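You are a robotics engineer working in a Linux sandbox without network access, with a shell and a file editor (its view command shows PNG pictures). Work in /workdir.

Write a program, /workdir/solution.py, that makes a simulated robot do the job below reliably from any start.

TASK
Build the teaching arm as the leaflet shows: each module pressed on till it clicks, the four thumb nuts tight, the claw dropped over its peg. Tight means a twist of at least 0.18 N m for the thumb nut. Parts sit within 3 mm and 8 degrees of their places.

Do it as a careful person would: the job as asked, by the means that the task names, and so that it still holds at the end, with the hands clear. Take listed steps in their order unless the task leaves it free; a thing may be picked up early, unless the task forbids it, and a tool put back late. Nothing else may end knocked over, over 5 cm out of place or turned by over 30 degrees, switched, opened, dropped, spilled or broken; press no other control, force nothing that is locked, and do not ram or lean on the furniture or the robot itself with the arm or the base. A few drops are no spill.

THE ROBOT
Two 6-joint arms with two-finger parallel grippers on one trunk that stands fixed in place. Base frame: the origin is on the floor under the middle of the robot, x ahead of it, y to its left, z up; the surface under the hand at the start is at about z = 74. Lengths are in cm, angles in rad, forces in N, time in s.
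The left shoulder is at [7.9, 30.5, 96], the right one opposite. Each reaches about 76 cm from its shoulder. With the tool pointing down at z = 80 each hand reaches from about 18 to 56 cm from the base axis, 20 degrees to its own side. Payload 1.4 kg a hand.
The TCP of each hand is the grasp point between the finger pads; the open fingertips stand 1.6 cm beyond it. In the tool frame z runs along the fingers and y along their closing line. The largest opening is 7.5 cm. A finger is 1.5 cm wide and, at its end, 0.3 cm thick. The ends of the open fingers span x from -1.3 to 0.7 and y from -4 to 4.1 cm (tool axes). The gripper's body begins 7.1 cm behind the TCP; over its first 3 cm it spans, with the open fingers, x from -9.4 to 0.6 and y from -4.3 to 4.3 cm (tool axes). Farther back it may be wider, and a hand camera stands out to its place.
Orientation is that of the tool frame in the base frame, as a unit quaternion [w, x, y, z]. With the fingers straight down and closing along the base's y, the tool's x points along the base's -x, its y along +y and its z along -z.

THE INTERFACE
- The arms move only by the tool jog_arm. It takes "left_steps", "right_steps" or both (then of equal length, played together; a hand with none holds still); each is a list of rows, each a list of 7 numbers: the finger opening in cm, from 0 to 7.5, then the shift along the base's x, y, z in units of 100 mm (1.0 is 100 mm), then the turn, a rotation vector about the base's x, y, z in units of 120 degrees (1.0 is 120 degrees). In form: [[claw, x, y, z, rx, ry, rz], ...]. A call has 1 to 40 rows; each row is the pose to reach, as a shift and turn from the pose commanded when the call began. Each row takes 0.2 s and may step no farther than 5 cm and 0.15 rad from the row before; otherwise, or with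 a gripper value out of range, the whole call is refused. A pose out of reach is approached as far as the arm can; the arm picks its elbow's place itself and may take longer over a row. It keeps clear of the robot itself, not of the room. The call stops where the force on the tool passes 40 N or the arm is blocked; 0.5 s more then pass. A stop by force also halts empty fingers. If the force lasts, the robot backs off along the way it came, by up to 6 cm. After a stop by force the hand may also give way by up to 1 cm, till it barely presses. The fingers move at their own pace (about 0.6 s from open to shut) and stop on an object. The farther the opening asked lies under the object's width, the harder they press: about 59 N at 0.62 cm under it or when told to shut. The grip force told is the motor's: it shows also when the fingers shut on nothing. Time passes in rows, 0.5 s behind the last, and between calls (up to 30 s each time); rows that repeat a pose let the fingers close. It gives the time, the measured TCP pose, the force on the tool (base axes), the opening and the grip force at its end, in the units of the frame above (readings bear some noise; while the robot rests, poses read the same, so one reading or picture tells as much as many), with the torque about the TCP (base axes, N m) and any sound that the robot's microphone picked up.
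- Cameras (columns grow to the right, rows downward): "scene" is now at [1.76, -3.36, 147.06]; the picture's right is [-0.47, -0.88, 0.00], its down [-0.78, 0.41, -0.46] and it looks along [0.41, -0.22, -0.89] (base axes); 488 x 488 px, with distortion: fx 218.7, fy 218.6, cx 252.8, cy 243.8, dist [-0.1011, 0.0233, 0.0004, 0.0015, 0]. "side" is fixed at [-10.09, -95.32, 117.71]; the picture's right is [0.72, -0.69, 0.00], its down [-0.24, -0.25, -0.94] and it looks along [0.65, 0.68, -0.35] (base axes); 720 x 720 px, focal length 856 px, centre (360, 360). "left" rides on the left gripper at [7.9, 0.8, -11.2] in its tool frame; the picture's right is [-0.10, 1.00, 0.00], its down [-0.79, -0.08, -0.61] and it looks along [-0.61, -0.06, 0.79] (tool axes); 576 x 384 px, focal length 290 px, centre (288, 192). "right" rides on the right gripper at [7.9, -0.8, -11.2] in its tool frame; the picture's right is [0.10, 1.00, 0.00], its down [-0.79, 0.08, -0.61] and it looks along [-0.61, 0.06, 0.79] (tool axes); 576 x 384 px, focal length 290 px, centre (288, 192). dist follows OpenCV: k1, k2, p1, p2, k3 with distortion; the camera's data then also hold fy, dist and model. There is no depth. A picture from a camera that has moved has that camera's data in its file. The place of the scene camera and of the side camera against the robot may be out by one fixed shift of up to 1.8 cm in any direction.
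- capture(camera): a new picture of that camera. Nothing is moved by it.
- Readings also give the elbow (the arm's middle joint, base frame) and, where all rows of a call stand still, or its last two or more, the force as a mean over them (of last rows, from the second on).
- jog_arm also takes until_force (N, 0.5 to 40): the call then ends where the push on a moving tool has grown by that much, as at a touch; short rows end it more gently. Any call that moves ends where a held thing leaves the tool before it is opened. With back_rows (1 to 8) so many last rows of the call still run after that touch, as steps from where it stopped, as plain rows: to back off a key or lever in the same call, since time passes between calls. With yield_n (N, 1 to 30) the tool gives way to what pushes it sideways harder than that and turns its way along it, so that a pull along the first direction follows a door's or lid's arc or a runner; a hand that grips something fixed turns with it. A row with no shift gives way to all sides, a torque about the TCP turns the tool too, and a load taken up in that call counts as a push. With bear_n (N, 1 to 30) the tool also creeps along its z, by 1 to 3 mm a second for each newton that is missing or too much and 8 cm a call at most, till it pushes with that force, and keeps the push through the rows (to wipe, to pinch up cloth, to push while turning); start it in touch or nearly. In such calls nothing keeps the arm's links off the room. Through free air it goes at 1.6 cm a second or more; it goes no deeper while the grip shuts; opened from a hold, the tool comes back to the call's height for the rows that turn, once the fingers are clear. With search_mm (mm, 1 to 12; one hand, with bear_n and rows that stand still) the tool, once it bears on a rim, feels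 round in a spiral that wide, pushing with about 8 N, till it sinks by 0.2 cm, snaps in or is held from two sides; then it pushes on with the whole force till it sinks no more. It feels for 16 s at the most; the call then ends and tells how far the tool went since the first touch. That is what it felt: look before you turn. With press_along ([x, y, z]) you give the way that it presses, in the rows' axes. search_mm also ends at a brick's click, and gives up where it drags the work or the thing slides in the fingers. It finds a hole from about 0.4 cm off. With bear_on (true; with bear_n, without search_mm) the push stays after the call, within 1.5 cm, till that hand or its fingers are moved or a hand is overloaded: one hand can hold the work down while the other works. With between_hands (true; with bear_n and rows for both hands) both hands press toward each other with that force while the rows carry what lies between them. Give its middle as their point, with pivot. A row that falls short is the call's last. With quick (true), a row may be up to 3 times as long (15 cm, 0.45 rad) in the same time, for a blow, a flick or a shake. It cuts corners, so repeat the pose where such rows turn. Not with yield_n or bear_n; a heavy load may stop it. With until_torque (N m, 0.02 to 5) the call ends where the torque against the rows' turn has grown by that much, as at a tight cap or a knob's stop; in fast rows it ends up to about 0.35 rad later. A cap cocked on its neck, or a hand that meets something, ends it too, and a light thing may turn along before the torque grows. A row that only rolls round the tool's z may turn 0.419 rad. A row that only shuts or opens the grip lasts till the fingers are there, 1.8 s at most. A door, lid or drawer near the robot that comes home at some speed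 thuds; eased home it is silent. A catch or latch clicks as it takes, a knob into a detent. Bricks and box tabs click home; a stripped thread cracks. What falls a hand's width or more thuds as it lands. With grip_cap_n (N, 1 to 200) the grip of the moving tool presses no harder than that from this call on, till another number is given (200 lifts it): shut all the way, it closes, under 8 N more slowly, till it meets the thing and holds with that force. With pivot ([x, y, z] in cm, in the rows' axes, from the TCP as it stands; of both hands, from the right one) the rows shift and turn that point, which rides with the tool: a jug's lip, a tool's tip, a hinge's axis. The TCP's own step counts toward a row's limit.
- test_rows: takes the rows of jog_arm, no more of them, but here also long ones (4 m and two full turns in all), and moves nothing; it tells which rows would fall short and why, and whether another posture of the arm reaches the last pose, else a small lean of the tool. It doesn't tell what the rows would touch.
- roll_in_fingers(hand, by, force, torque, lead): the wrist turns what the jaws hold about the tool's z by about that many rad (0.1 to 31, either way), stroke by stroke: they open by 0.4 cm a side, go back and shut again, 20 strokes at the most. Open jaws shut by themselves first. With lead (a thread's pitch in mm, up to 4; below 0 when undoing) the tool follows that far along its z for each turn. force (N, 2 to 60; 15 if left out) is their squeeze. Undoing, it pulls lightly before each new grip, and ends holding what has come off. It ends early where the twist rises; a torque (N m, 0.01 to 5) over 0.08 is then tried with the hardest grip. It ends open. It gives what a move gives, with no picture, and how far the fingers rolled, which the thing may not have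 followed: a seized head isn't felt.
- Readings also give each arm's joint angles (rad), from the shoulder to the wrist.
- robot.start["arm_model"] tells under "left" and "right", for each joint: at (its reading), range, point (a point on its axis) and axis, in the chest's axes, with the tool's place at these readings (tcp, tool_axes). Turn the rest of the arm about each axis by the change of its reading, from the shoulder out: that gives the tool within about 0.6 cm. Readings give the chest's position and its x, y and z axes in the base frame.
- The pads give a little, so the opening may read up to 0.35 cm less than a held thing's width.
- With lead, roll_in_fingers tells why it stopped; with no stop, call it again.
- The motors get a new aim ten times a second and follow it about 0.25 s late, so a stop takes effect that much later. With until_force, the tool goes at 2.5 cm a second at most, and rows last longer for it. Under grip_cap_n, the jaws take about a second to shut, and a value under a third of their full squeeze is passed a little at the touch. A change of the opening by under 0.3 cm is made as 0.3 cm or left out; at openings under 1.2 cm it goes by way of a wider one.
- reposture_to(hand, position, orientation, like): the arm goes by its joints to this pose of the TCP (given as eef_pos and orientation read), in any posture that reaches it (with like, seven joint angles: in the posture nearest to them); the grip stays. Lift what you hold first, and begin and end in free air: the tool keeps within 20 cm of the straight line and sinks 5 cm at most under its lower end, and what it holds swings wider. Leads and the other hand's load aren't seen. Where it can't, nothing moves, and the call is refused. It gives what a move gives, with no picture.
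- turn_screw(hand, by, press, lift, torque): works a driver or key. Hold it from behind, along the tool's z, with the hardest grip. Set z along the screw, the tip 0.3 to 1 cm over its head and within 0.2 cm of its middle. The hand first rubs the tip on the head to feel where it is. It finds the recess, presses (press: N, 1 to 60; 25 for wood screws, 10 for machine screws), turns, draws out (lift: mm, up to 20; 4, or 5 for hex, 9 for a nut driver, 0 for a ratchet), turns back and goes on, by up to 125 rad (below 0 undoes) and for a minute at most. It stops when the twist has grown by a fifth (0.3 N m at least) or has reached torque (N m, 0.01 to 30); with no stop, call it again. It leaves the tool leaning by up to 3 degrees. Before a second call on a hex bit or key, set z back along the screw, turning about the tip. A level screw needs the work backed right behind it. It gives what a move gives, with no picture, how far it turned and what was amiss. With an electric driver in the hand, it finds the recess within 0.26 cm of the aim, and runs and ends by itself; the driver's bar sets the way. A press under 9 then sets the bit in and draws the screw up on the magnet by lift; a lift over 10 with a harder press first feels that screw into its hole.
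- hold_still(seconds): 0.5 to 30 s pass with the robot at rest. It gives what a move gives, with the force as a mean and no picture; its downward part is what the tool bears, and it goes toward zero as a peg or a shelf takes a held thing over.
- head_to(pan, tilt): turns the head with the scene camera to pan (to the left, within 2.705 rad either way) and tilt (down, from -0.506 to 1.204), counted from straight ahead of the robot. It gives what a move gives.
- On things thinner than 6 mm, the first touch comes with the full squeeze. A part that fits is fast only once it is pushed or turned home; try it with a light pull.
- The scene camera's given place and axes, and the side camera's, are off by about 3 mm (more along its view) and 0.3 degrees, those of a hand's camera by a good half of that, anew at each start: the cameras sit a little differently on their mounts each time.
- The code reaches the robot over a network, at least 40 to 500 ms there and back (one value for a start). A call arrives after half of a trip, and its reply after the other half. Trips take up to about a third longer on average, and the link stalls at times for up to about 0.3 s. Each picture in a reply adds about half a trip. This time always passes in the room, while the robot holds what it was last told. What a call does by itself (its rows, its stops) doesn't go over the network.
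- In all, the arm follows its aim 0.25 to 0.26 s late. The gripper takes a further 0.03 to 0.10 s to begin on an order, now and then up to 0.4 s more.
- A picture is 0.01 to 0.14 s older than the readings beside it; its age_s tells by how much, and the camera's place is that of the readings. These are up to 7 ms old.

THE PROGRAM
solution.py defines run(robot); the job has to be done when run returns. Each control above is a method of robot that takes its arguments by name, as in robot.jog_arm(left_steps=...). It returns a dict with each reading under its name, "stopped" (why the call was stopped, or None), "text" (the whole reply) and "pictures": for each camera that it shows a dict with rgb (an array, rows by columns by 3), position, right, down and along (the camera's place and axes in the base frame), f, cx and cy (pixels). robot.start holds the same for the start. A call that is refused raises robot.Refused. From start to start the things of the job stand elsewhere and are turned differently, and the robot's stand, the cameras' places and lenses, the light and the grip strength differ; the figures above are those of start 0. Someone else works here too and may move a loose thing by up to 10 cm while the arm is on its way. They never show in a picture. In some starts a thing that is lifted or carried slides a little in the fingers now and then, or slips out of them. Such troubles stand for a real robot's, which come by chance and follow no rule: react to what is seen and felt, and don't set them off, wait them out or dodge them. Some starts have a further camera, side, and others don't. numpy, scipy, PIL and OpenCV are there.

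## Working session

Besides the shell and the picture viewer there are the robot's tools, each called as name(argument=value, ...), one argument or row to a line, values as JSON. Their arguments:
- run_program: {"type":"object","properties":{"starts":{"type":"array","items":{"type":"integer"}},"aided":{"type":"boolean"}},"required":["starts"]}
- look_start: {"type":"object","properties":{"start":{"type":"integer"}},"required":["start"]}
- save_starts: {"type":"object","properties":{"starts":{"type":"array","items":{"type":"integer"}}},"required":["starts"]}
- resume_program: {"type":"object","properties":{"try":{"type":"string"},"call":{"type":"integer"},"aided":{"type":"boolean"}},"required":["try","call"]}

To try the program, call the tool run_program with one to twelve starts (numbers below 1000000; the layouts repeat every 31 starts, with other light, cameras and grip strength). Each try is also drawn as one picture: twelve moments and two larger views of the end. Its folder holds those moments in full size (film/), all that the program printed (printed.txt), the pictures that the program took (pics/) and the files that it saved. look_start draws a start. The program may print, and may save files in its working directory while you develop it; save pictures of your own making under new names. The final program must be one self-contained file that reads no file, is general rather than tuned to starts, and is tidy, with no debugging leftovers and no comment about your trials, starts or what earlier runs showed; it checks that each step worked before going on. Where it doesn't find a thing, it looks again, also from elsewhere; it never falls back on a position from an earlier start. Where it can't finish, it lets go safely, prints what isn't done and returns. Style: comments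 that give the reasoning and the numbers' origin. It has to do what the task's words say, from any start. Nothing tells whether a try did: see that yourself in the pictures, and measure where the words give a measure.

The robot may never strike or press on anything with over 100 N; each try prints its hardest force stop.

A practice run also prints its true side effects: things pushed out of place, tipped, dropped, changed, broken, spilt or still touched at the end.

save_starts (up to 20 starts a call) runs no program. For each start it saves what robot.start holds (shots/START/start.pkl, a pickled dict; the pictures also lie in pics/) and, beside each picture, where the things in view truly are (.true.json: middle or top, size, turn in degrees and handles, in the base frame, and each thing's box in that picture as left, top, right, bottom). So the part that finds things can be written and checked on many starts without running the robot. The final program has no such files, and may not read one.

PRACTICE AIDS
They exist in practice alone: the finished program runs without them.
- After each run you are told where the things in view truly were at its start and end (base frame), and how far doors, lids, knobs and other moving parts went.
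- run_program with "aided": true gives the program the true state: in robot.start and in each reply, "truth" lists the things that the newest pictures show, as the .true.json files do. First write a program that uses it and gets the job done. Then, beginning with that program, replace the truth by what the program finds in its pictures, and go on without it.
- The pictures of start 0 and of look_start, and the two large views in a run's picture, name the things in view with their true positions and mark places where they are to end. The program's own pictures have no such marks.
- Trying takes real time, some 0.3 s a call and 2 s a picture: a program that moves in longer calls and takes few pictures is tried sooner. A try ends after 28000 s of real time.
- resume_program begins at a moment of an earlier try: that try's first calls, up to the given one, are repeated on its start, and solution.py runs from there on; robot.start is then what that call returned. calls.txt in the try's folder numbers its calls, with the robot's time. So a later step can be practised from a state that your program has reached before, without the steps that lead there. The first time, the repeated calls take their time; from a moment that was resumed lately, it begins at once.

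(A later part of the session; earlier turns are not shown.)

View /workdir/v/a.png

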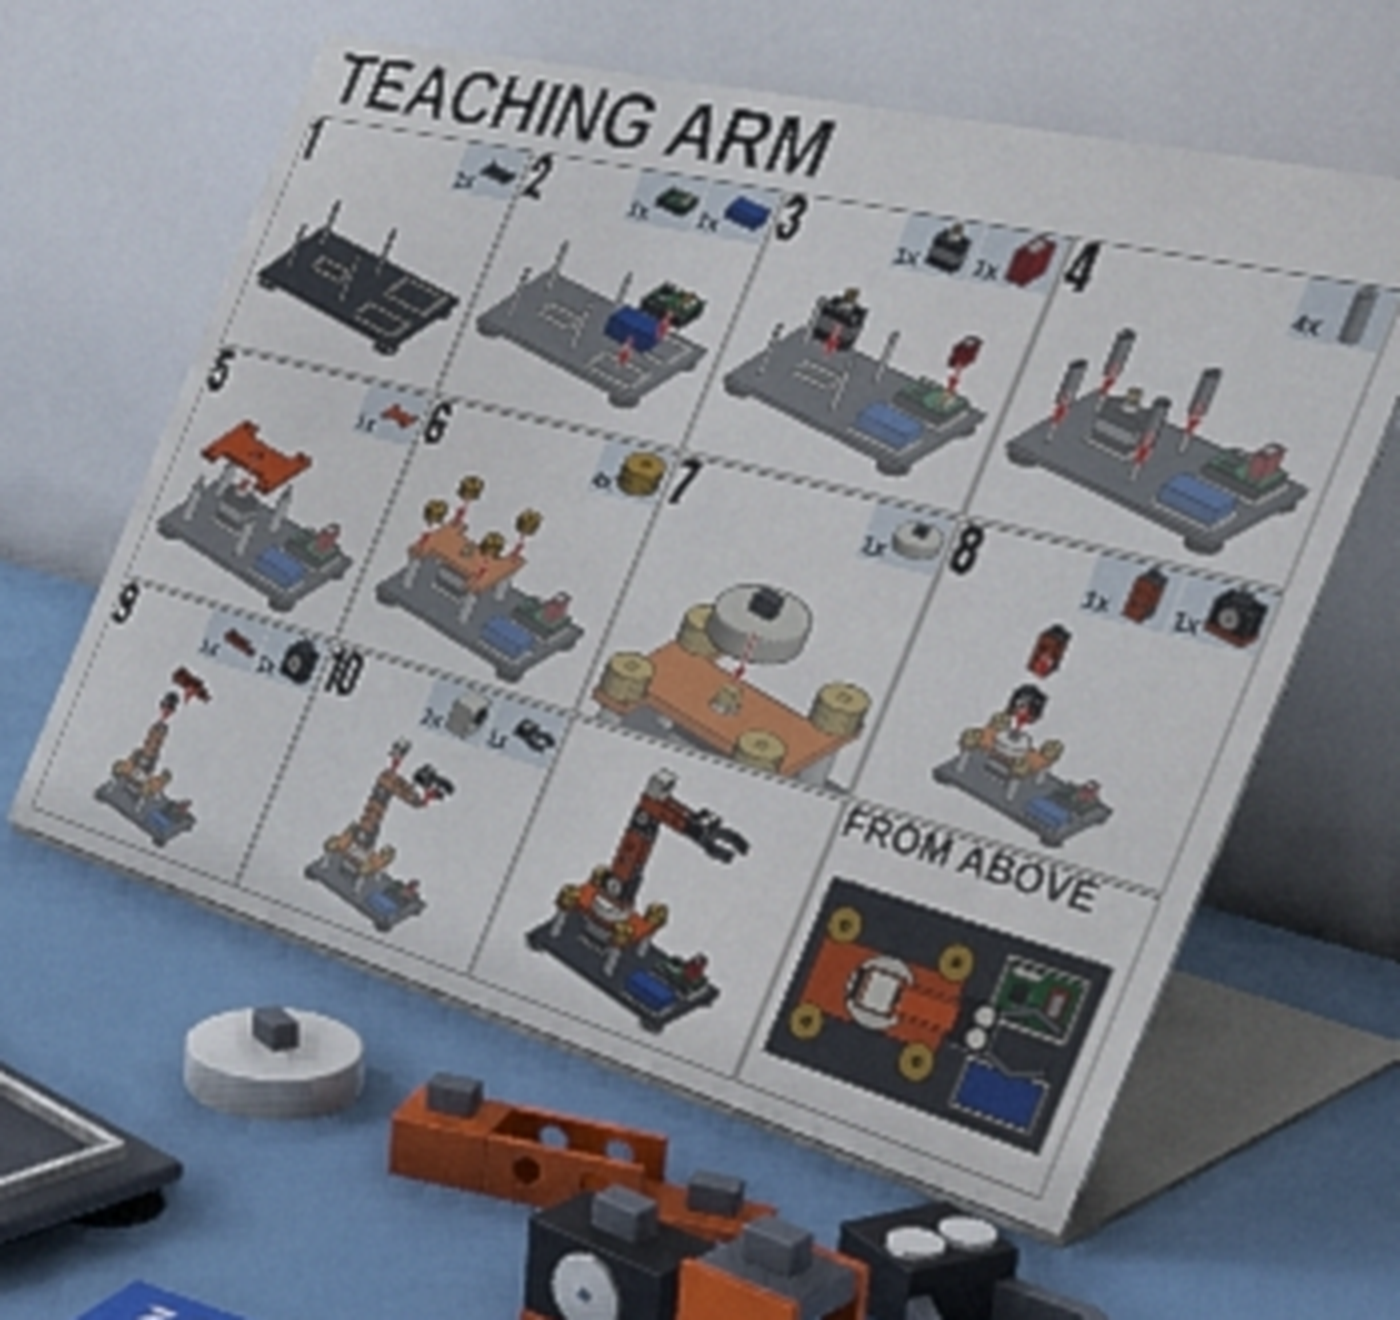

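View /workdir/v/b.png

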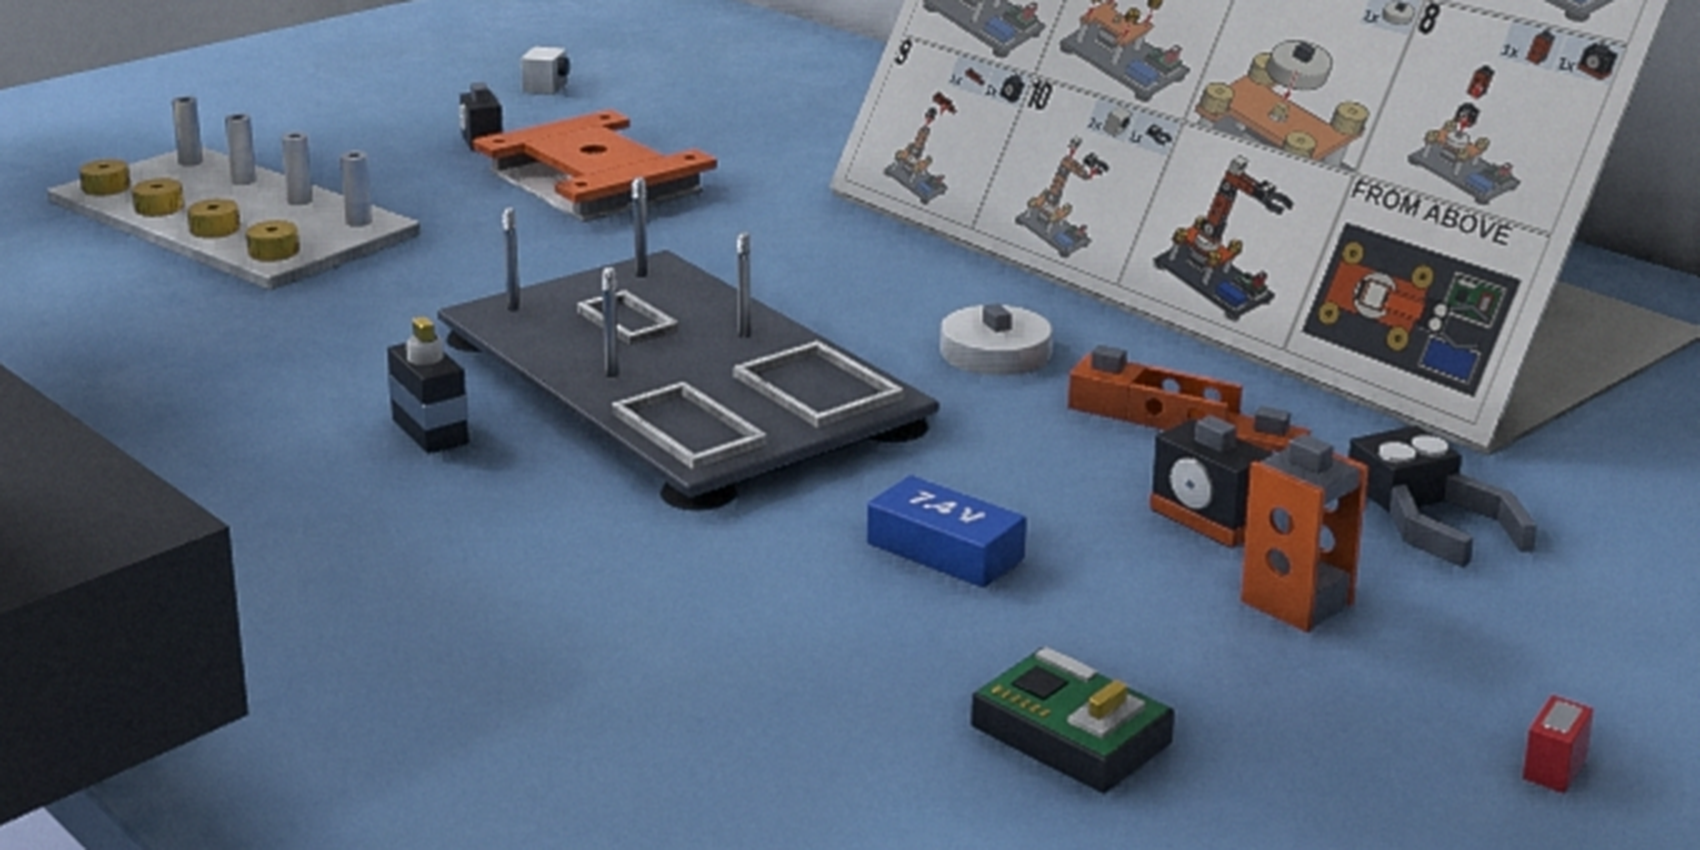

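```bash
cd /workdir; python3 -c "
import json,glob,os,pickle
names=set()
for s in range(31):
    fs=sorted(glob.glob(f'shots/{s}/pics/*.true.json'))
    d=json.load(open(fs[0]))
    st=pickle.load(open(f'shots/{s}/start.pkl','rb'))
    print(s,len(fs),st['left_eef_pos'],st['right_eef_pos'],st['head pan, tilt'],st['chest position'])
    print('   ',' | '.join('%s %.0f,%.0f,%.0f y%d'%(t['name'][:7],*t['centre'],t['yaw']) for t in d['things'] if t['name'] not in('spacer','thumb nut')), [ (t['name'][:2],t['centre'][:2],t['yaw']) for t in d['things'] if t['name'] in('spacer','thumb nut')][::4])
    for f in fs:
        for t in json.load(open(f))['things']: names.add(t['name'])
print(names)
"
```

```text
0 4 [30.35, 38.01, 96.04] [32.24, -32.45, 98.9] [-0.485, 1.093] [0.0, 0.01, 95.99]
    arm bas 48,-26,77 y-97 | battery 45,-45,75 y-82 | deck pl 62,-2,76 y-96 | claw 62,-56,75 y-112 | control 40,-56,75 y-87 | radio m 50,-68,75 y-79 | base se 37,-22,77 y-101 | turret  61,-34,75 y-111 [('sp', [45.3, 14.5], -83.0), ('th', [39.8, 13.8], -83.0)]
1 4 [26.91, 44.69, 96.03] [24.88, -47.54, 96.23] [-0.15, 0.981] [0.02, -0.01, 95.99]
    arm bas 52,-13,77 y-80 | battery 44,-32,75 y-84 | deck pl 72,11,76 y-119 | claw 68,-46,75 y-79 | control 50,-33,75 y-87 | radio m 41,-47,75 y-68 | base se 60,9,77 y-76 | turret  61,-29,75 y-90 [('sp', [51.6, 29.0], -95.0), ('th', [46.0, 29.6], -95.0)]
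2 4 [21.58, 50.95, 96.08] [26.77, -6.3, 101.11] [0.127, 1.077] [0.0, 0.0, 95.99]
    arm bas 55,5,77 y-88 | battery 33,-3,75 y-52 | deck pl 62,25,76 y-87 | claw 66,-31,75 y-85 | control 38,-12,75 y-61 | radio m 42,-30,75 y-126 | base se 39,13,77 y-90 | turret  42,-2,75 y-103 [('sp', [51.8, 45.6], -110.0), ('th', [46.5, 47.6], -110.0)]
3 4 [25.45, 46.46, 95.97] [26.22, -45.38, 101.61] [0.033, 1.161] [-0.01, -0.01, 95.99]
    arm bas 51,-6,77 y-93 | battery 41,-26,75 y-50 | deck pl 61,16,76 y-91 | claw 70,-38,75 y-61 | control 36,-36,75 y-69 | radio m 43,-38,75 y-94 | base se 48,10,77 y-111 | turret  54,-26,75 y-77 [('sp', [50.9, 37.5], -84.0), ('th', [45.3, 37.0], -84.0)]
4 4 [30.83, 12.83, 96.19] [26.68, -45.48, 96.06] [-0.049, 0.958] [-0.01, -0.01, 96.02]
    arm bas 54,-4,77 y-87 | battery 44,-24,75 y-69 | deck pl 61,16,76 y-85 | claw 72,-34,75 y-72 | control 44,-32,75 y-72 | radio m 41,-47,75 y-53 | base se 43,11,77 y-95 | turret  56,-21,75 y-70 [('sp', [43.6, 35.4], -90.0), ('th', [38.0, 35.4], -90.0)]
5 4 [25.24, 47.15, 96.08] [26.71, -45.06, 99.38] [-0.061, 0.808] [0.01, 0.0, 96.0]
    arm bas 54,-6,77 y-89 | battery 38,-21,75 y-112 | deck pl 61,13,76 y-93 | claw 61,-38,75 y-90 | control 44,-26,75 y-77 | radio m 34,-39,75 y-122 | base se 40,12,77 y-47 | turret  55,-25,75 y-95 [('sp', [50.7, 35.0], -116.0), ('th', [45.7, 37.4], -116.0)]
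6 4 [24.19, 48.27, 97.97] [27.58, -43.81, 96.08] [0.047, 0.913] [0.0, 0.0, 96.0]
    arm bas 53,-0,77 y-100 | battery 49,-19,75 y-88 | deck pl 68,22,76 y-62 | claw 65,-38,75 y-82 | control 46,-32,75 y-77 | radio m 53,-34,75 y-121 | base se 42,17,77 y-82 | turret  56,-19,75 y-92 [('sp', [48.5, 41.6], -79.0), ('th', [43.0, 40.5], -79.0)]
7 4 [25.68, 46.33, 99.03] [30.13, -14.38, 98.19] [-0.106, 1.066] [-0.02, -0.01, 95.99]
    arm bas 48,-6,77 y-98 | battery 42,-25,75 y-75 | deck pl 61,15,76 y-91 | claw 74,-36,75 y-101 | control 46,-34,75 y-89 | radio m 52,-40,75 y-103 | base se 48,10,77 y-101 | turret  56,-24,75 y-74 [('sp', [51.4, 33.4], -90.0), ('th', [45.8, 33.5], -90.0)]
8 4 [29.02, 16.62, 98.22] [28.78, -41.39, 95.9] [0.108, 1.04] [0.02, -0.0, 96.01]
    arm bas 49,6,77 y-92 | battery 47,-17,75 y-84 | deck pl 63,25,76 y-93 | claw 68,-29,75 y-53 | control 34,-24,75 y-74 | radio m 45,-26,75 y-101 | base se 36,13,77 y-75 | turret  55,-16,75 y-106 [('sp', [45.2, 45.5], -69.0), ('th', [39.9, 43.5], -69.0)]
9 4 [25.96, 46.08, 96.01] [34.86, -18.53, 96.22] [-0.038, 0.988] [-0.01, 0.01, 96.0]
    arm bas 51,-7,77 y-108 | battery 44,-26,75 y-84 | deck pl 62,16,76 y-88 | claw 69,-40,75 y-75 | control 47,-36,75 y-75 | radio m 45,-42,75 y-60 | base se 43,11,77 y-64 | turret  55,-25,75 y-101 [('sp', [47.7, 33.8], -78.0), ('th', [42.3, 32.6], -78.0)]
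10 4 [28.83, 16.85, 102.8] [31.69, -10.72, 96.2] [-0.031, 0.986] [0.02, 0.01, 96.0]
    arm bas 50,-4,77 y-89 | battery 43,-25,75 y-45 | deck pl 59,16,76 y-88 | claw 63,-33,75 y-70 | control 47,-35,75 y-94 | radio m 51,-42,75 y-60 | base se 42,11,77 y-85 | turret  52,-22,75 y-124 [('sp', [47.2, 36.4], -84.0), ('th', [41.6, 35.8], -84.0)]
11 4 [30.44, 37.96, 95.22] [18.92, -52.45, 99.07] [-0.346, 0.915] [0.01, 0.01, 95.99]
    arm bas 49,-28,77 y-85 | battery 44,-47,75 y-59 | deck pl 61,-1,76 y-89 | claw 62,-62,75 y-96 | control 34,-53,75 y-118 | radio m 58,-53,75 y-65 | base se 34,-21,77 y-78 | turret  54,-44,75 y-93 [('sp', [45.1, 16.8], -68.0), ('th', [39.9, 14.8], -68.0)]
12 4 [25.49, 47.18, 99.21] [26.66, -45.11, 101.03] [-0.04, 0.915] [-0.01, 0.01, 96.0]
    arm bas 49,-8,77 y-89 | battery 34,-23,75 y-101 | deck pl 61,16,76 y-107 | claw 62,-42,75 y-87 | control 42,-26,75 y-114 | radio m 38,-44,75 y-105 | base se 47,7,77 y-98 | turret  53,-26,75 y-116 [('sp', [48.2, 36.9], -80.0), ('th', [42.7, 35.9], -80.0)]
13 4 [31.6, 24.0, 96.11] [28.69, -41.54, 99.02] [0.042, 1.129] [0.01, -0.0, 96.01]
    arm bas 52,4,77 y-90 | battery 38,-11,75 y-79 | deck pl 56,23,76 y-105 | claw 62,-28,75 y-93 | control 43,-20,75 y-87 | radio m 36,-29,75 y-60 | base se 39,12,77 y-62 | turret  52,-19,75 y-80 [('sp', [44.3, 43.8], -108.0), ('th', [39.0, 45.5], -108.0)]
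14 4 [33.95, 20.58, 96.15] [28.77, -41.89, 98.93] [0.079, 0.85] [-0.0, 0.01, 95.98]
    arm bas 50,4,77 y-84 | battery 40,-18,75 y-83 | deck pl 58,26,76 y-73 | claw 72,-28,75 y-73 | control 48,-21,75 y-95 | radio m 55,-21,75 y-86 | base se 38,13,77 y-90 | turret  50,-13,75 y-50 [('sp', [44.0, 46.3], -84.0), ('th', [38.4, 45.7], -84.0)]
15 4 [29.18, 16.19, 102.06] [31.62, -10.9, 96.19] [0.0, 1.035] [0.01, 0.0, 96.02]
    arm bas 51,-1,77 y-88 | battery 41,-18,75 y-84 | deck pl 59,21,76 y-120 | claw 73,-20,75 y-77 | control 34,-30,75 y-110 | radio m 43,-40,75 y-94 | base se 33,10,77 y-101 | turret  55,-22,75 y-109 [('sp', [35.3, 39.8], -67.0), ('th', [30.1, 37.6], -67.0)]
16 4 [24.01, 48.5, 96.19] [27.7, -43.57, 101.11] [-0.017, 0.96] [0.01, 0.01, 96.0]
    arm bas 59,-0,77 y-90 | battery 44,-9,75 y-94 | deck pl 64,22,76 y-87 | claw 68,-32,75 y-105 | control 38,-22,75 y-135 | radio m 53,-41,75 y-65 | base se 41,14,77 y-82 | turret  55,-19,75 y-70 [('sp', [53.9, 36.6], -113.0), ('th', [48.8, 38.8], -113.0)]
17 4 [24.52, 48.48, 96.07] [27.41, -43.92, 99.9] [0.017, 0.883] [0.01, -0.02, 95.99]
    arm bas 56,-3,77 y-87 | battery 42,-13,75 y-53 | deck pl 60,19,76 y-107 | claw 68,-33,75 y-86 | control 47,-21,75 y-69 | radio m 44,-27,75 y-116 | base se 45,8,77 y-83 | turret  57,-20,75 y-98 [('sp', [49.2, 40.5], -85.0), ('th', [43.6, 40.0], -85.0)]
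18 4 [33.3, 21.36, 96.14] [28.46, -42.02, 95.95] [0.058, 1.004] [0.0, 0.01, 96.0]
    arm bas 50,-0,77 y-85 | battery 36,-8,75 y-106 | deck pl 56,22,76 y-85 | claw 56,-28,75 y-109 | control 48,-27,75 y-77 | radio m 34,-25,75 y-76 | base se 37,10,77 y-98 | turret  58,-17,75 y-90 [('sp', [36.4, 41.0], -64.0), ('th', [31.4, 38.5], -64.0)]
19 4 [23.76, 48.78, 101.78] [25.7, -9.14, 102.28] [0.054, 0.97] [0.01, 0.01, 96.02]
    arm bas 50,0,77 y-93 | battery 38,-10,75 y-64 | deck pl 61,23,76 y-90 | claw 64,-34,75 y-111 | control 38,-20,75 y-100 | radio m 46,-29,75 y-89 | base se 35,13,77 y-50 | turret  52,-18,75 y-65 [('sp', [44.8, 38.4], -81.0), ('th', [39.3, 37.5], -81.0)]
20 4 [25.13, 47.13, 99.53] [31.08, -12.32, 96.2] [-0.066, 0.824] [-0.01, -0.01, 96.0]
    arm bas 52,-5,77 y-82 | battery 42,-27,75 y-90 | deck pl 63,16,76 y-90 | claw 65,-39,75 y-88 | control 44,-37,75 y-124 | radio m 56,-37,75 y-66 | base se 52,12,77 y-95 | turret  51,-22,75 y-99 [('sp', [48.1, 37.2], -76.0), ('th', [42.7, 35.9], -76.0)]
21 4 [24.61, 47.95, 102.05] [30.68, -13.27, 96.17] [-0.054, 1.183] [0.0, -0.01, 96.02]
    arm bas 52,-2,77 y-104 | battery 37,-9,75 y-109 | deck pl 66,22,76 y-94 | claw 73,-30,75 y-69 | control 44,-32,75 y-134 | radio m 51,-42,75 y-92 | base se 53,16,77 y-109 | turret  54,-23,75 y-110 [('sp', [56.8, 39.3], -114.0), ('th', [51.7, 41.5], -114.0)]
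22 4 [22.08, 50.57, 102.69] [32.41, -8.05, 96.21] [0.122, 1.021] [0.01, 0.01, 96.01]
    arm bas 49,3,77 y-86 | battery 40,-16,75 y-95 | deck pl 60,26,76 y-90 | claw 62,-31,75 y-61 | control 47,-23,75 y-84 | radio m 33,-22,75 y-95 | base se 34,18,77 y-84 | turret  47,-15,75 y-95 [('sp', [50.1, 46.4], -108.0), ('th', [44.8, 48.0], -108.0)]
23 4 [25.23, 46.79, 96.08] [26.7, -45.48, 96.05] [-0.014, 0.981] [0.02, 0.01, 96.01]
    arm bas 58,-4,77 y-92 | battery 44,-20,75 y-81 | deck pl 72,18,76 y-85 | claw 66,-40,75 y-109 | control 42,-30,75 y-58 | radio m 50,-44,75 y-79 | base se 47,4,77 y-110 | turret  60,-26,75 y-68 [('sp', [55.6, 35.7], -94.0), ('th', [50.0, 36.1], -94.0)]
24 4 [24.0, 48.78, 96.09] [31.4, -11.44, 96.2] [0.014, 1.014] [-0.01, 0.0, 96.0]
    arm bas 48,-3,77 y-90 | battery 37,-19,75 y-55 | deck pl 61,23,76 y-88 | claw 63,-32,75 y-83 | control 45,-21,75 y-91 | radio m 47,-33,75 y-85 | base se 35,12,77 y-67 | turret  55,-20,75 y-116 [('sp', [52.2, 39.9], -94.0), ('th', [46.6, 40.3], -94.0)]
25 4 [25.12, 46.8, 95.93] [26.51, -45.16, 96.11] [-0.014, 0.995] [-0.01, 0.02, 96.01]
    arm bas 53,-6,77 y-93 | battery 38,-16,75 y-98 | deck pl 60,16,76 y-86 | claw 72,-36,75 y-79 | control 35,-34,75 y-61 | radio m 43,-38,75 y-125 | base se 43,11,77 y-112 | turret  49,-22,75 y-78 [('sp', [46.1, 35.3], -81.0), ('th', [40.6, 34.4], -81.0)]
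26 4 [25.63, 47.07, 101.98] [30.42, -13.8, 96.17] [-0.028, 0.895] [-0.01, 0.01, 96.0]
    arm bas 52,-6,77 y-84 | battery 40,-27,75 y-69 | deck pl 58,16,76 y-103 | claw 72,-35,75 y-128 | control 46,-29,75 y-90 | radio m 47,-40,75 y-91 | base se 48,12,77 y-82 | large j 53,-34,76 y-88 [('sp', [47.7, 34.3], -94.0), ('th', [42.1, 34.7], -94.0)]
27 4 [21.74, 50.76, 96.04] [27.3, -2.62, 96.22] [0.099, 0.977] [0.0, 0.0, 95.98]
    arm bas 51,4,77 y-88 | battery 44,-15,75 y-79 | deck pl 58,28,76 y-89 | claw 66,-30,75 y-95 | control 33,-17,75 y-95 | radio m 35,-25,75 y-109 | base se 37,12,77 y-84 | turret  56,-14,75 y-111 [('sp', [49.0, 43.7], -94.0), ('th', [43.4, 44.1], -94.0)]
28 4 [25.46, 46.65, 102.33] [30.39, -13.94, 99.06] [-0.045, 0.864] [-0.01, -0.01, 96.01]
    arm bas 54,-6,77 y-74 | battery 42,-26,75 y-64 | deck pl 64,18,76 y-75 | claw 59,-38,75 y-91 | control 44,-38,75 y-96 | radio m 44,-46,75 y-86 | base se 43,12,77 y-78 | turret  56,-23,75 y-90 [('sp', [49.4, 35.1], -80.0), ('th', [43.9, 34.1], -80.0)]
29 4 [24.44, 47.95, 96.12] [30.77, -13.04, 96.18] [-0.024, 1.023] [-0.02, 0.0, 96.01]
    arm bas 49,-6,77 y-91 | battery 41,-22,75 y-94 | deck pl 63,13,76 y-99 | claw 63,-36,75 y-127 | control 34,-22,75 y-83 | radio m 36,-30,75 y-126 | base se 51,12,77 y-102 | turret  48,-25,75 y-74 [('sp', [47.1, 37.6], -78.0), ('th', [41.6, 36.4], -78.0)]
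30 4 [23.94, 48.43, 96.12] [32.26, -9.08, 96.2] [-0.017, 0.908] [-0.01, 0.01, 96.02]
    arm bas 55,-0,77 y-102 | battery 39,-9,75 y-56 | deck pl 61,22,76 y-86 | claw 71,-26,75 y-94 | control 40,-33,75 y-84 | radio m 47,-40,75 y-75 | base se 37,10,77 y-90 | turret  52,-19,75 y-98 [('sp', [41.6, 41.5], -55.0), ('th', [37.0, 38.3], -55.0)]
{'spacer', 'base servo', 'claw', 'turret disc', 'large joint servo', 'deck plate', 'control board', 'battery pack', 'thumb nut', 'radio module', 'arm base'}
```

```bash
cd /workdir; python3 -c "
from PIL import Image
W=Image.new('RGB',(488*4,488*3))
for i in range(12):
    W.paste(Image.open(f'shots/{i}/pics/000_scene.png').resize((488,488)),((i%4)*488,(i//4)*488))
W.save('v/a.png')
"
```

```text
(no output)
```

View /workdir/v/a.png

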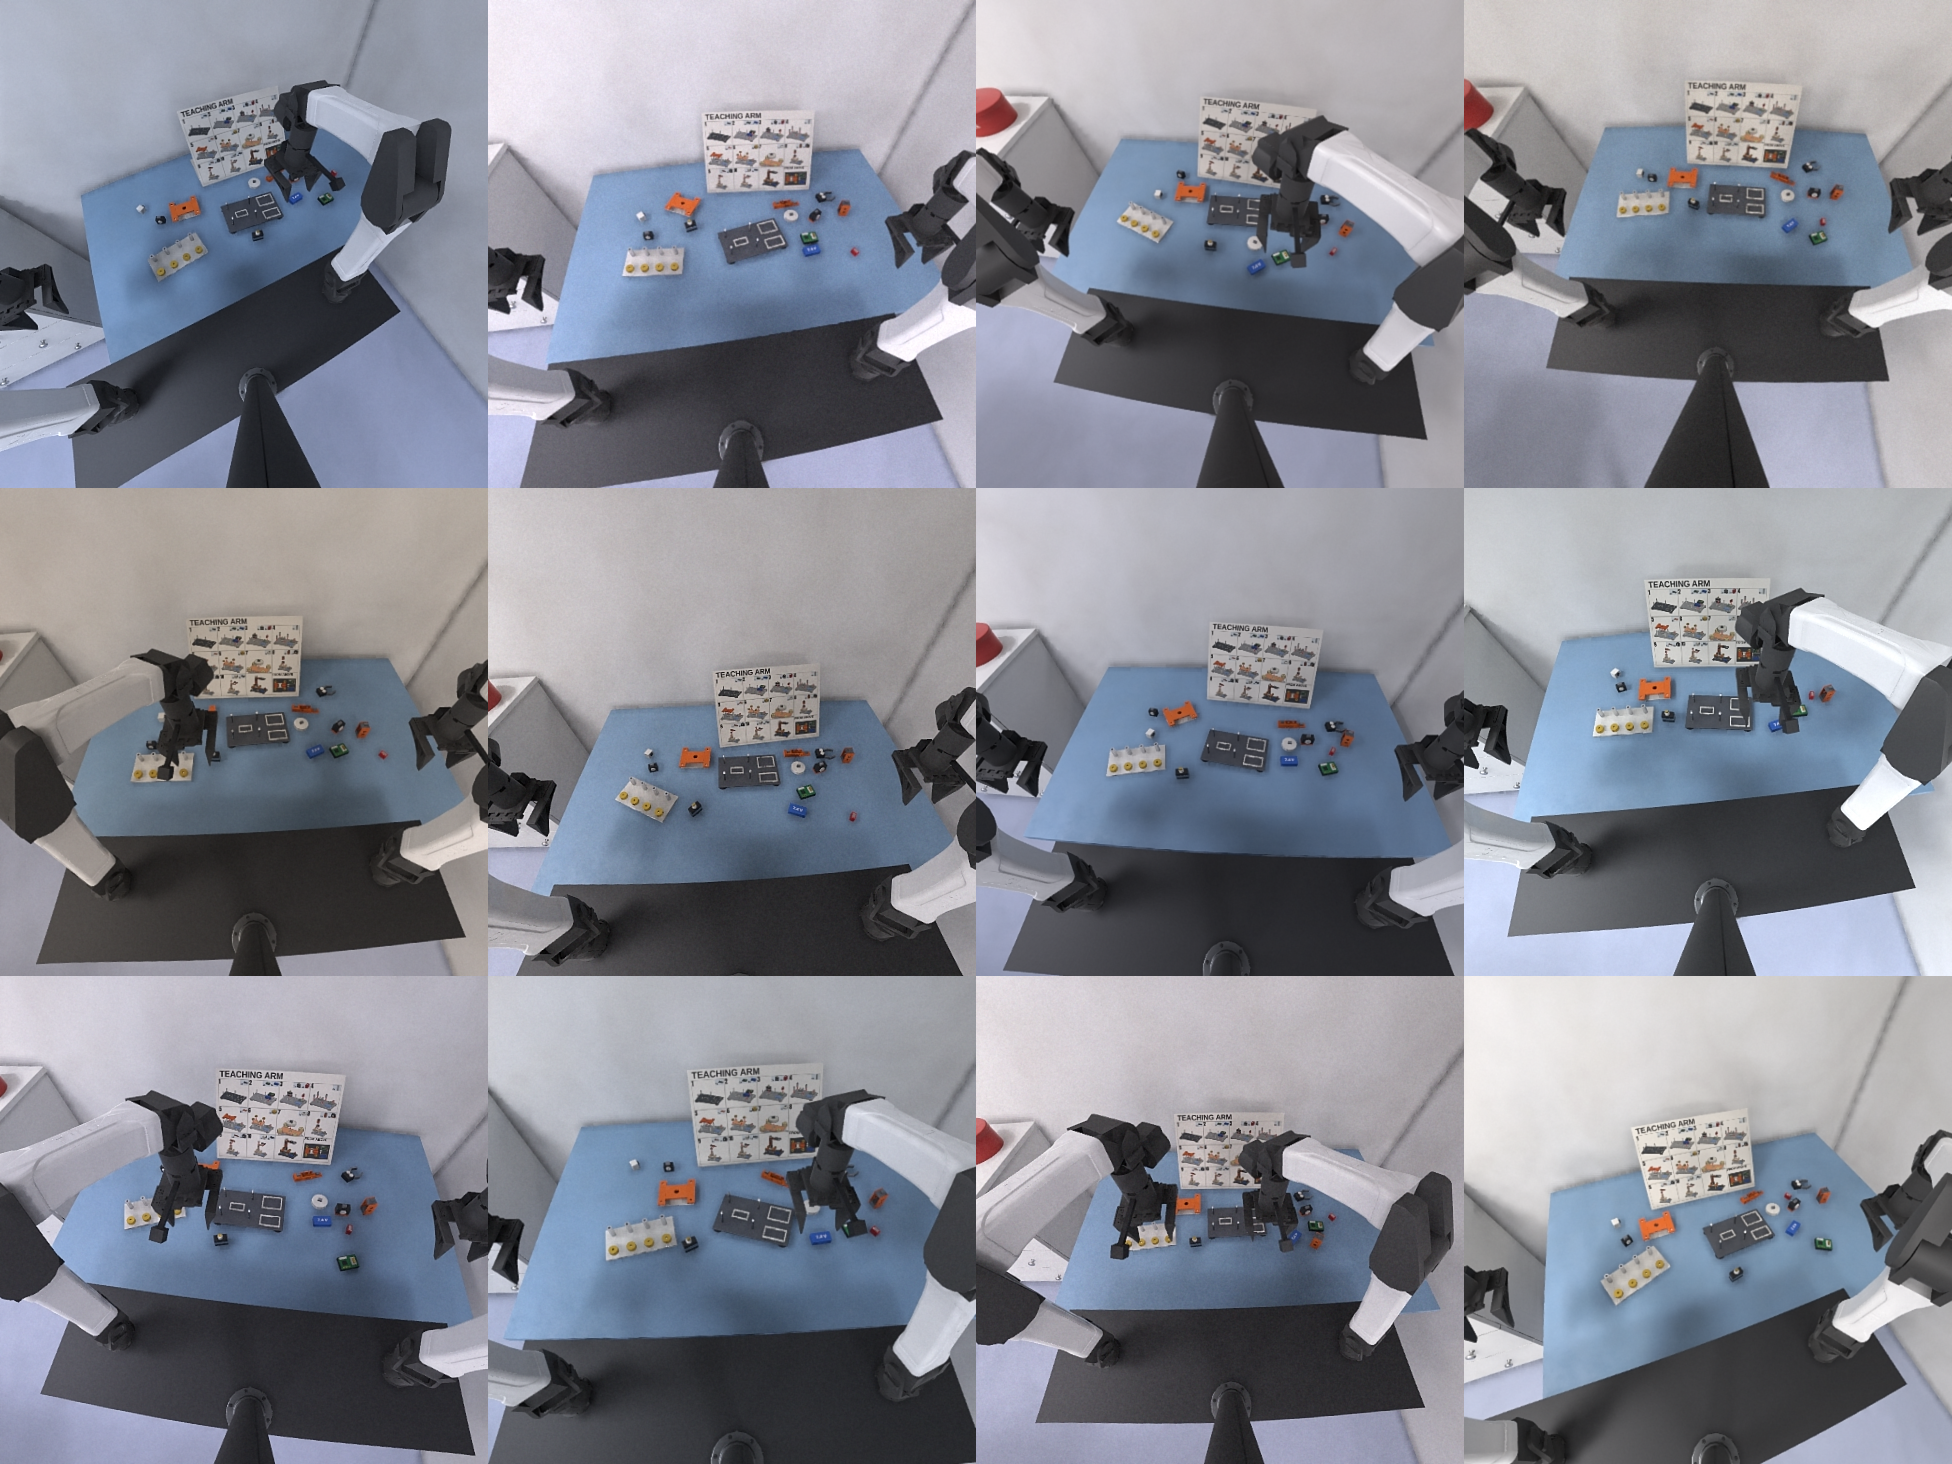

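```bash
cd /workdir; cat > solution.py <<'EOF'
import os, sys, time, pickle
import numpy as np
from scipy.spatial.transform import Rotation as Rot

def run(robot):
    print(os.getcwd(), sys.version, os.cpu_count(), os.path.exists('/workdir/shots'), __file__)
    print([a for a in dir(robot) if not a.startswith('_')])
    s = robot.start
    t=time.time()
    r = robot.jog_arm(right_steps=[[7.5,0.2,0,0,0,0,0],[7.5,0.4,0,0,0,0,0]])
    print(time.time()-t, r['text'], list(r.keys()), list(r['pictures'].keys()))
    t=time.time()
    r = robot.capture(camera='right')
    print(time.time()-t, r['text'], list(r.keys()), list(r['pictures'].keys()))
    t=time.time()
    r = robot.capture(camera='scene')
    print(time.time()-t, list(r['pictures'].keys()))
    t=time.time()
    r = robot.hold_still(seconds=1)
    print(time.time()-t, r['text'], list(r['pictures'].keys()))
    t=time.time()
    r = robot.test_rows(right_steps=[[7.5,2.0,0,-1,0,0,0],[7.5,3.0,0,-1,0,0,0],[7.5,4.0,0,-1,0,0,0]])
    print(time.time()-t, r)
    t=time.time()
    r = robot.jog_arm(right_steps=[[7.5,0.01*i,0,0,0,0,0] for i in range(40)])
    print(time.time()-t, r['text'])
    t=time.time()
    r = robot.head_to(pan=-0.3,tilt=0.9)
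    print(time.time()-t, r['text'], list(r['pictures'].keys()))
    if 'truth' in r: print(r['truth'])
    open('x.txt','w').write('hi')
EOF
```

```text
(no output)
```

run_program(
  starts=[0],
  aided=true,
)

```text
start 0: the program ran to its end; ended at 13 s after 7 calls; force stops 0; side effects: none; picture: runs/003_start0/film.png
truly, at the start (base frame, cm): arm base middle [47.9, -25.8, 77.2], turned -97.0 degrees; battery pack middle [45.4, -44.8, 74.9], turned -82.0 degrees; spacer middle [45.3, 14.5, 76.7], turned -83.0 degrees; spacer middle [45.9, 9.5, 76.7], turned -83.0 degrees; spacer middle [46.6, 4.6, 76.7], turned -83.0 degrees; spacer middle [47.2, -0.4, 76.7], turned -83.0 degrees; deck plate middle [61.6, -2.5, 75.7], turned -96.0 degrees; claw middle [61.9, -56.5, 75.1], turned -112.0 degrees; control board middle [39.5, -56.1, 75.2], turned -87.0 degrees; radio module middle [49.6, -68.2, 75.0], turned -79.0 degrees; base servo middle [36.7, -22.4, 76.6], turned -101.0 degrees; thumb nut middle [39.8, 13.8, 75.4], turned -83.0 degrees; thumb nut middle [40.4, 8.9, 75.4], turned -83.0 degrees; thumb nut middle [41.0, 3.9, 75.4], turned -83.0 degrees; thumb nut middle [41.6, -1.1, 75.4], turned -83.0 degrees; turret disc middle [60.8, -33.8, 75.1], turned -111.0 degrees
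truly, at the end (base frame, cm): arm base middle [47.9, -25.8, 77.2], turned -97.0 degrees; battery pack middle [45.4, -44.8, 74.9], turned -82.0 degrees; spacer middle [45.3, 14.5, 76.7], turned -83.0 degrees; spacer middle [45.9, 9.5, 76.7], turned -83.0 degrees; spacer middle [46.6, 4.6, 76.7], turned -83.0 degrees; spacer middle [47.2, -0.4, 76.7], turned -83.0 degrees; deck plate middle [61.6, -2.5, 75.7], turned -96.0 degrees; claw middle [61.9, -56.5, 75.1], turned -112.0 degrees; control board middle [39.5, -56.1, 75.2], turned -87.0 degrees; radio module middle [49.6, -68.2, 75.0], turned -79.0 degrees; base servo middle [36.7, -22.4, 76.6], turned -101.0 degrees; thumb nut middle [39.8, 13.8, 75.4], turned -83.0 degrees; thumb nut middle [40.4, 8.9, 75.4], turned -83.0 degrees; thumb nut middle [41.0, 3.9, 75.4], turned -83.0 degrees; thumb nut middle [41.6, -1.1, 75.4], turned -83.0 degrees; turret disc middle [60.8, -33.8, 75.1], turned -111.0 degrees
ight_orientation: [0.007, -0.009, 1.0, 0.003]
right_force: [-5.2, 0.6, -2.4]
right_ft_torque: [0.0, -0.05, 0.09]
right_finger_gap: 7.5
right_finger_force: 0.0
right_joint angles: [-0.065, 0.443, 0.0, 1.243, 1.442, 1.566, -0.084]
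right_elbow: [19.3, -30.9, 119.81]
chest position: [0.0, 0.01, 95.99]
chest axes: [[1.0, 0.0, 0.0], [0.0, 1.0, 0.0], [0.0, 0.0, 1.0]]
head pan, tilt: [-0.302, 0.902] []
[{'name': 'arm base', 'centre': [47.9, -25.8, 77.2], 'size': [22.2, 13.4, 6.5], 'yaw': -97.0, 'tilt': 0, 'foot_top_z': [74.0, 80.5]}, {'name': 'battery pack', 'centre': [45.4, -44.8, 74.9], 'size': [5.6, 3.0, 1.9], 'yaw': -82.0, 'tilt': 0, 'foot_top_z': [74.0, 75.9]}, {'name': 'spacer', 'centre': [45.3, 14.5, 76.7], 'size': [1.4, 1.4, 3.8], 'yaw': -83.0, 'tilt': 0, 'foot_top_z': [74.8, 78.6]}, {'name': 'spacer', 'centre': [45.9, 9.5, 76.7], 'size': [1.4, 1.4, 3.8], 'yaw': -83.0, 'tilt': 0, 'foot_top_z': [74.8, 78.6]}, {'name': 'spacer', 'centre': [46.6, 4.6, 76.7], 'size': [1.4, 1.4, 3.8], 'yaw': -83.0, 'tilt': 0, 'foot_top_z': [74.8, 78.6]}, {'name': 'spacer', 'centre': [47.2, -0.4, 76.7], 'size': [1.4, 1.4, 3.8], 'yaw': -83.0, 'tilt': 0, 'foot_top_z': [74.8, 78.6]}, {'name': 'deck plate', 'centre': [61.6, -2.5, 75.7], 'size': [11.2, 9.4, 0.6], 'yaw': -96.0, 'tilt': 0, 'foot_top_z': [75.4, 76.0]}, {'name': 'claw', 'centre': [61.9, -56.5, 75.1], 'size': [7.6, 5.2, 2.2], 'yaw': -112.0, 'tilt': 0, 'foot_top_z': [74.0, 76.2]}, {'name': 'control board', 'centre': [39.5, -56.1, 75.2], 'size': [5.6, 4.0, 2.4], 'yaw': -87.0, 'tilt': 0, 'foot_top_z': [74.0, 76.4]}, {'name': 'radio module', 'centre': [49.6, -68.2, 75.0], 'size': [1.4, 2.4, 2.0], 'yaw': -79.0, 'tilt': 0, 'foot_top_z': [74.0, 76.0]}, {'name': 'base servo', 'centre': [36.7, -22.4, 76.6], 'size': [4.0, 2.0, 5.3], 'yaw': -101.0, 'tilt': 0, 'foot_top_z': [74.0, 79.3]}, {'name': 'thumb nut', 'centre': [39.8, 13.8, 75.4], 'size': [2.6, 2.6, 1.3], 'yaw': -83.0, 'tilt': 0, 'foot_top_z': [74.8, 76.1]}, {'name': 'thumb nut', 'centre': [40.4, 8.9, 75.4], 'size':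 [2.6, 2.6, 1.3], 'yaw': -83.0, 'tilt': 0, 'foot_top_z': [74.8, 76.1]}, {'name': 'thumb nut', 'centre': [41.0, 3.9, 75.4], 'size': [2.6, 2.6, 1.3], 'yaw': -83.0, 'tilt': 0, 'foot_top_z': [74.8, 76.1]}, {'name': 'thumb nut', 'centre': [41.6, -1.1, 75.4], 'size': [2.6, 2.6, 1.3], 'yaw': -83.0, 'tilt': 0, 'foot_top_z': [74.8, 76.1]}, {'name': 'turret disc', 'centre': [60.8, -33.8, 75.1], 'size': [5.2, 5.2, 2.2], 'yaw': -111.0, 'tilt': 0, 'foot_top_z': [74.0, 76.2]}]
```

```bash
cd /workdir; ls -R runs/003_start0 | head -60; cut -c1-600 runs/003_start0/printed.txt | grep -v '^left_' | head -90; cat runs/003_start0/calls.txt
```

```text
runs/003_start0:
calls.txt
film
film.png
pics
printed.txt
solution.py
x.txt

runs/003_start0/film:
00_0s.png
01_0s.png
02_1s.png
03_1s.png
04_1s.png
05_1s.png
06_12s.png
07_12s.png
08_12s.png
09_12s.png
10_13s.png
11_13s.png

runs/003_start0/pics:
000_left.json
000_left.png
000_right.json
000_right.png
000_scene.json
000_scene.png
000_side.json
000_side.png
002_right.json
002_right.png
003_scene.json
003_scene.png
/workdir/runs/003_start0 3.13.15 (main, Aug  5 2026, 12:25:43) [GCC 15.3.0] 2 True solution.py
['Refused', 'start']
1.0853776931762695 clock: 1.1
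right_eef_pos: [36.42, -32.58, 98.87]
right_orientation: [0.01, -0.009, 1.0, 0.002]
right_force: [-4.5, -0.4, -3.0]
right_ft_torque: [0.0, -0.03, 0.02]
right_finger_gap: 7.5
right_finger_force: 0.0
right_joint angles: [-0.075, 0.278, 0.0, 1.47, 1.374, 1.566, -0.093]
right_elbow: [15.19, -30.7, 121.4]
right joints allow a turn about the tool's z of: [2.269, -2.094]
chest position: [0.0, 0.01, 95.99]
chest axes: [[1.0, 0.0, 0.0], [0.0, 1.0, 0.0], [0.0, 0.0, 1.0]]
head pan, tilt: [-0.485, 1.093] ['stopped', 'text', 'clock', 'left_eef_pos', 'left_orientation', 'left_force', 'left_ft_torque', 'left_finger_gap', 'left_finger_force', 'left_joint angles', 'left_elbow', 'right_eef_pos', 'right_orientation', 'right_force', 'right_ft_torque', 'right_finger_gap', 'right_finger_force', 'right_joint angles', 'right_elbow', "right joints allow a turn about the tool's z of", 'chest position', 'chest axes', 'head pan, tilt', 'truth', 'pictures'] []
0.9351017475128174 taken ['stopped', 'text', 'taken', 'truth', 'pictures'] ['right']
0.9424412250518799 ['scene']
1.0469744205474854 clock: 3.1
right_eef_pos: [36.32, -32.56, 98.9]
right_orientation: [0.008, -0.009, 1.0, 0.003]
right_force: [-4.7, -0.1, -2.3]
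right_mean force: [-4.62, -0.29, -2.24]
right_ft_torque: [-0.02, -0.03, 0.04]
right_finger_gap: 7.5
right_finger_force: 0.0
right_joint angles: [-0.073, 0.279, 0.0, 1.468, 1.381, 1.566, -0.091]
right_elbow: [15.31, -30.68, 121.4]
chest position: [0.0, 0.01, 95.99]
chest axes: [[1.0, 0.0, 0.0], [0.0, 1.0, 0.0], [0.0, 0.0, 1.0]]
head pan, tilt: [-0.485, 1.093] []
0.24270367622375488 {'stopped': None, 'text': 'right hand would fall short: row 1, 2, 3 (row 1: joint 4 at its end (1 is at the shoulder); short by 6.3 cm and 0.0 rad; no clear posture reaches the last pose from here)', 'right hand would fall short': 'row 1, 2, 3 (row 1: joint 4 at its end (1 is at the shoulder); short by 6.3 cm and 0.0 rad; no clear posture reaches the last pose from here)', 'truth': [{'name': 'arm base', 'centre': [47.9, -25.8, 77.2], 'size': [22.2, 13.4, 6.5], 'yaw': -97.0, 'tilt': 0, 'foot_top_z': [74.0, 80.5]}, {'name': 'battery pack', 'centre': [45.4, -44.8, 74.9], 'size
4.987735271453857 clock: 11.8
right_eef_pos: [40.19, -32.5, 98.89]
right_orientation: [0.007, -0.01, 1.0, 0.003]
right_force: [-5.9, -0.2, -2.7]
right_ft_torque: [0.01, -0.03, 0.02]
right_finger_gap: 7.5
right_finger_force: 0.0
right_joint angles: [-0.065, 0.443, 0.0, 1.244, 1.442, 1.566, -0.084]
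right_elbow: [19.3, -30.89, 119.9]
right joints allow a turn about the tool's z of: [2.094, -2.094]
chest position: [0.0, 0.01, 95.99]
chest axes: [[1.0, 0.0, 0.0], [0.0, 1.0, 0.0], [0.0, 0.0, 1.0]]
head pan, tilt: [-0.485, 1.093]
1.5889627933502197 clock: 13.1
right_eef_pos: [40.2, -32.5, 98.89]
right_orientation: [0.007, -0.009, 1.0, 0.003]
right_force: [-5.2, 0.6, -2.4]
right_ft_torque: [0.0, -0.05, 0.09]
right_finger_gap: 7.5
right_finger_force: 0.0
right_joint angles: [-0.065, 0.443, 0.0, 1.243, 1.442, 1.566, -0.084]
right_elbow: [19.3, -30.9, 119.81]
chest position: [0.0, 0.01, 95.99]
chest axes: [[1.0, 0.0, 0.0], [0.0, 1.0, 0.0], [0.0, 0.0, 1.0]]
head pan, tilt: [-0.302, 0.902] []
[{'name': 'arm base', 'centre': [47.9, -25.8, 77.2], 'size': [22.2, 13.4, 6.5], 'yaw': -97.0, 'tilt': 0, 'foot_top_z': [74.0, 80.5]}, {'name': 'battery pack', 'centre': [45.4, -44.8, 74.9], 'size': [5.6, 3.0, 1.9], 'yaw': -82.0, 'tilt': 0, 'foot_top_z': [74.0, 75.9]}, {'name': 'spacer', 'centre': [45.3, 14.5, 76.7], 'size': [1.4, 1.4, 3.8], 'yaw': -83.0, 'tilt': 0, 'foot_top_z': [74.8, 78.6]}, {'name': 'spacer', 'centre': [45.9, 9.5, 76.7], 'size': [1.4, 1.4, 3.8], 'yaw': -83.0, 'tilt': 0, 'foot_top_z': [74.8, 78.6]}, {'name': 'spacer', 'centre': [46.6, 4.6, 76.7], 'size': [1.4, 1.4, 3.8], 'ya
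1 1.1 s jog_arm
2 1.2 s capture
3 1.4 s capture
4 3.1 s hold_still
5 3.2 s test_rows
6 11.8 s jog_arm
7 13.1 s head_to
```

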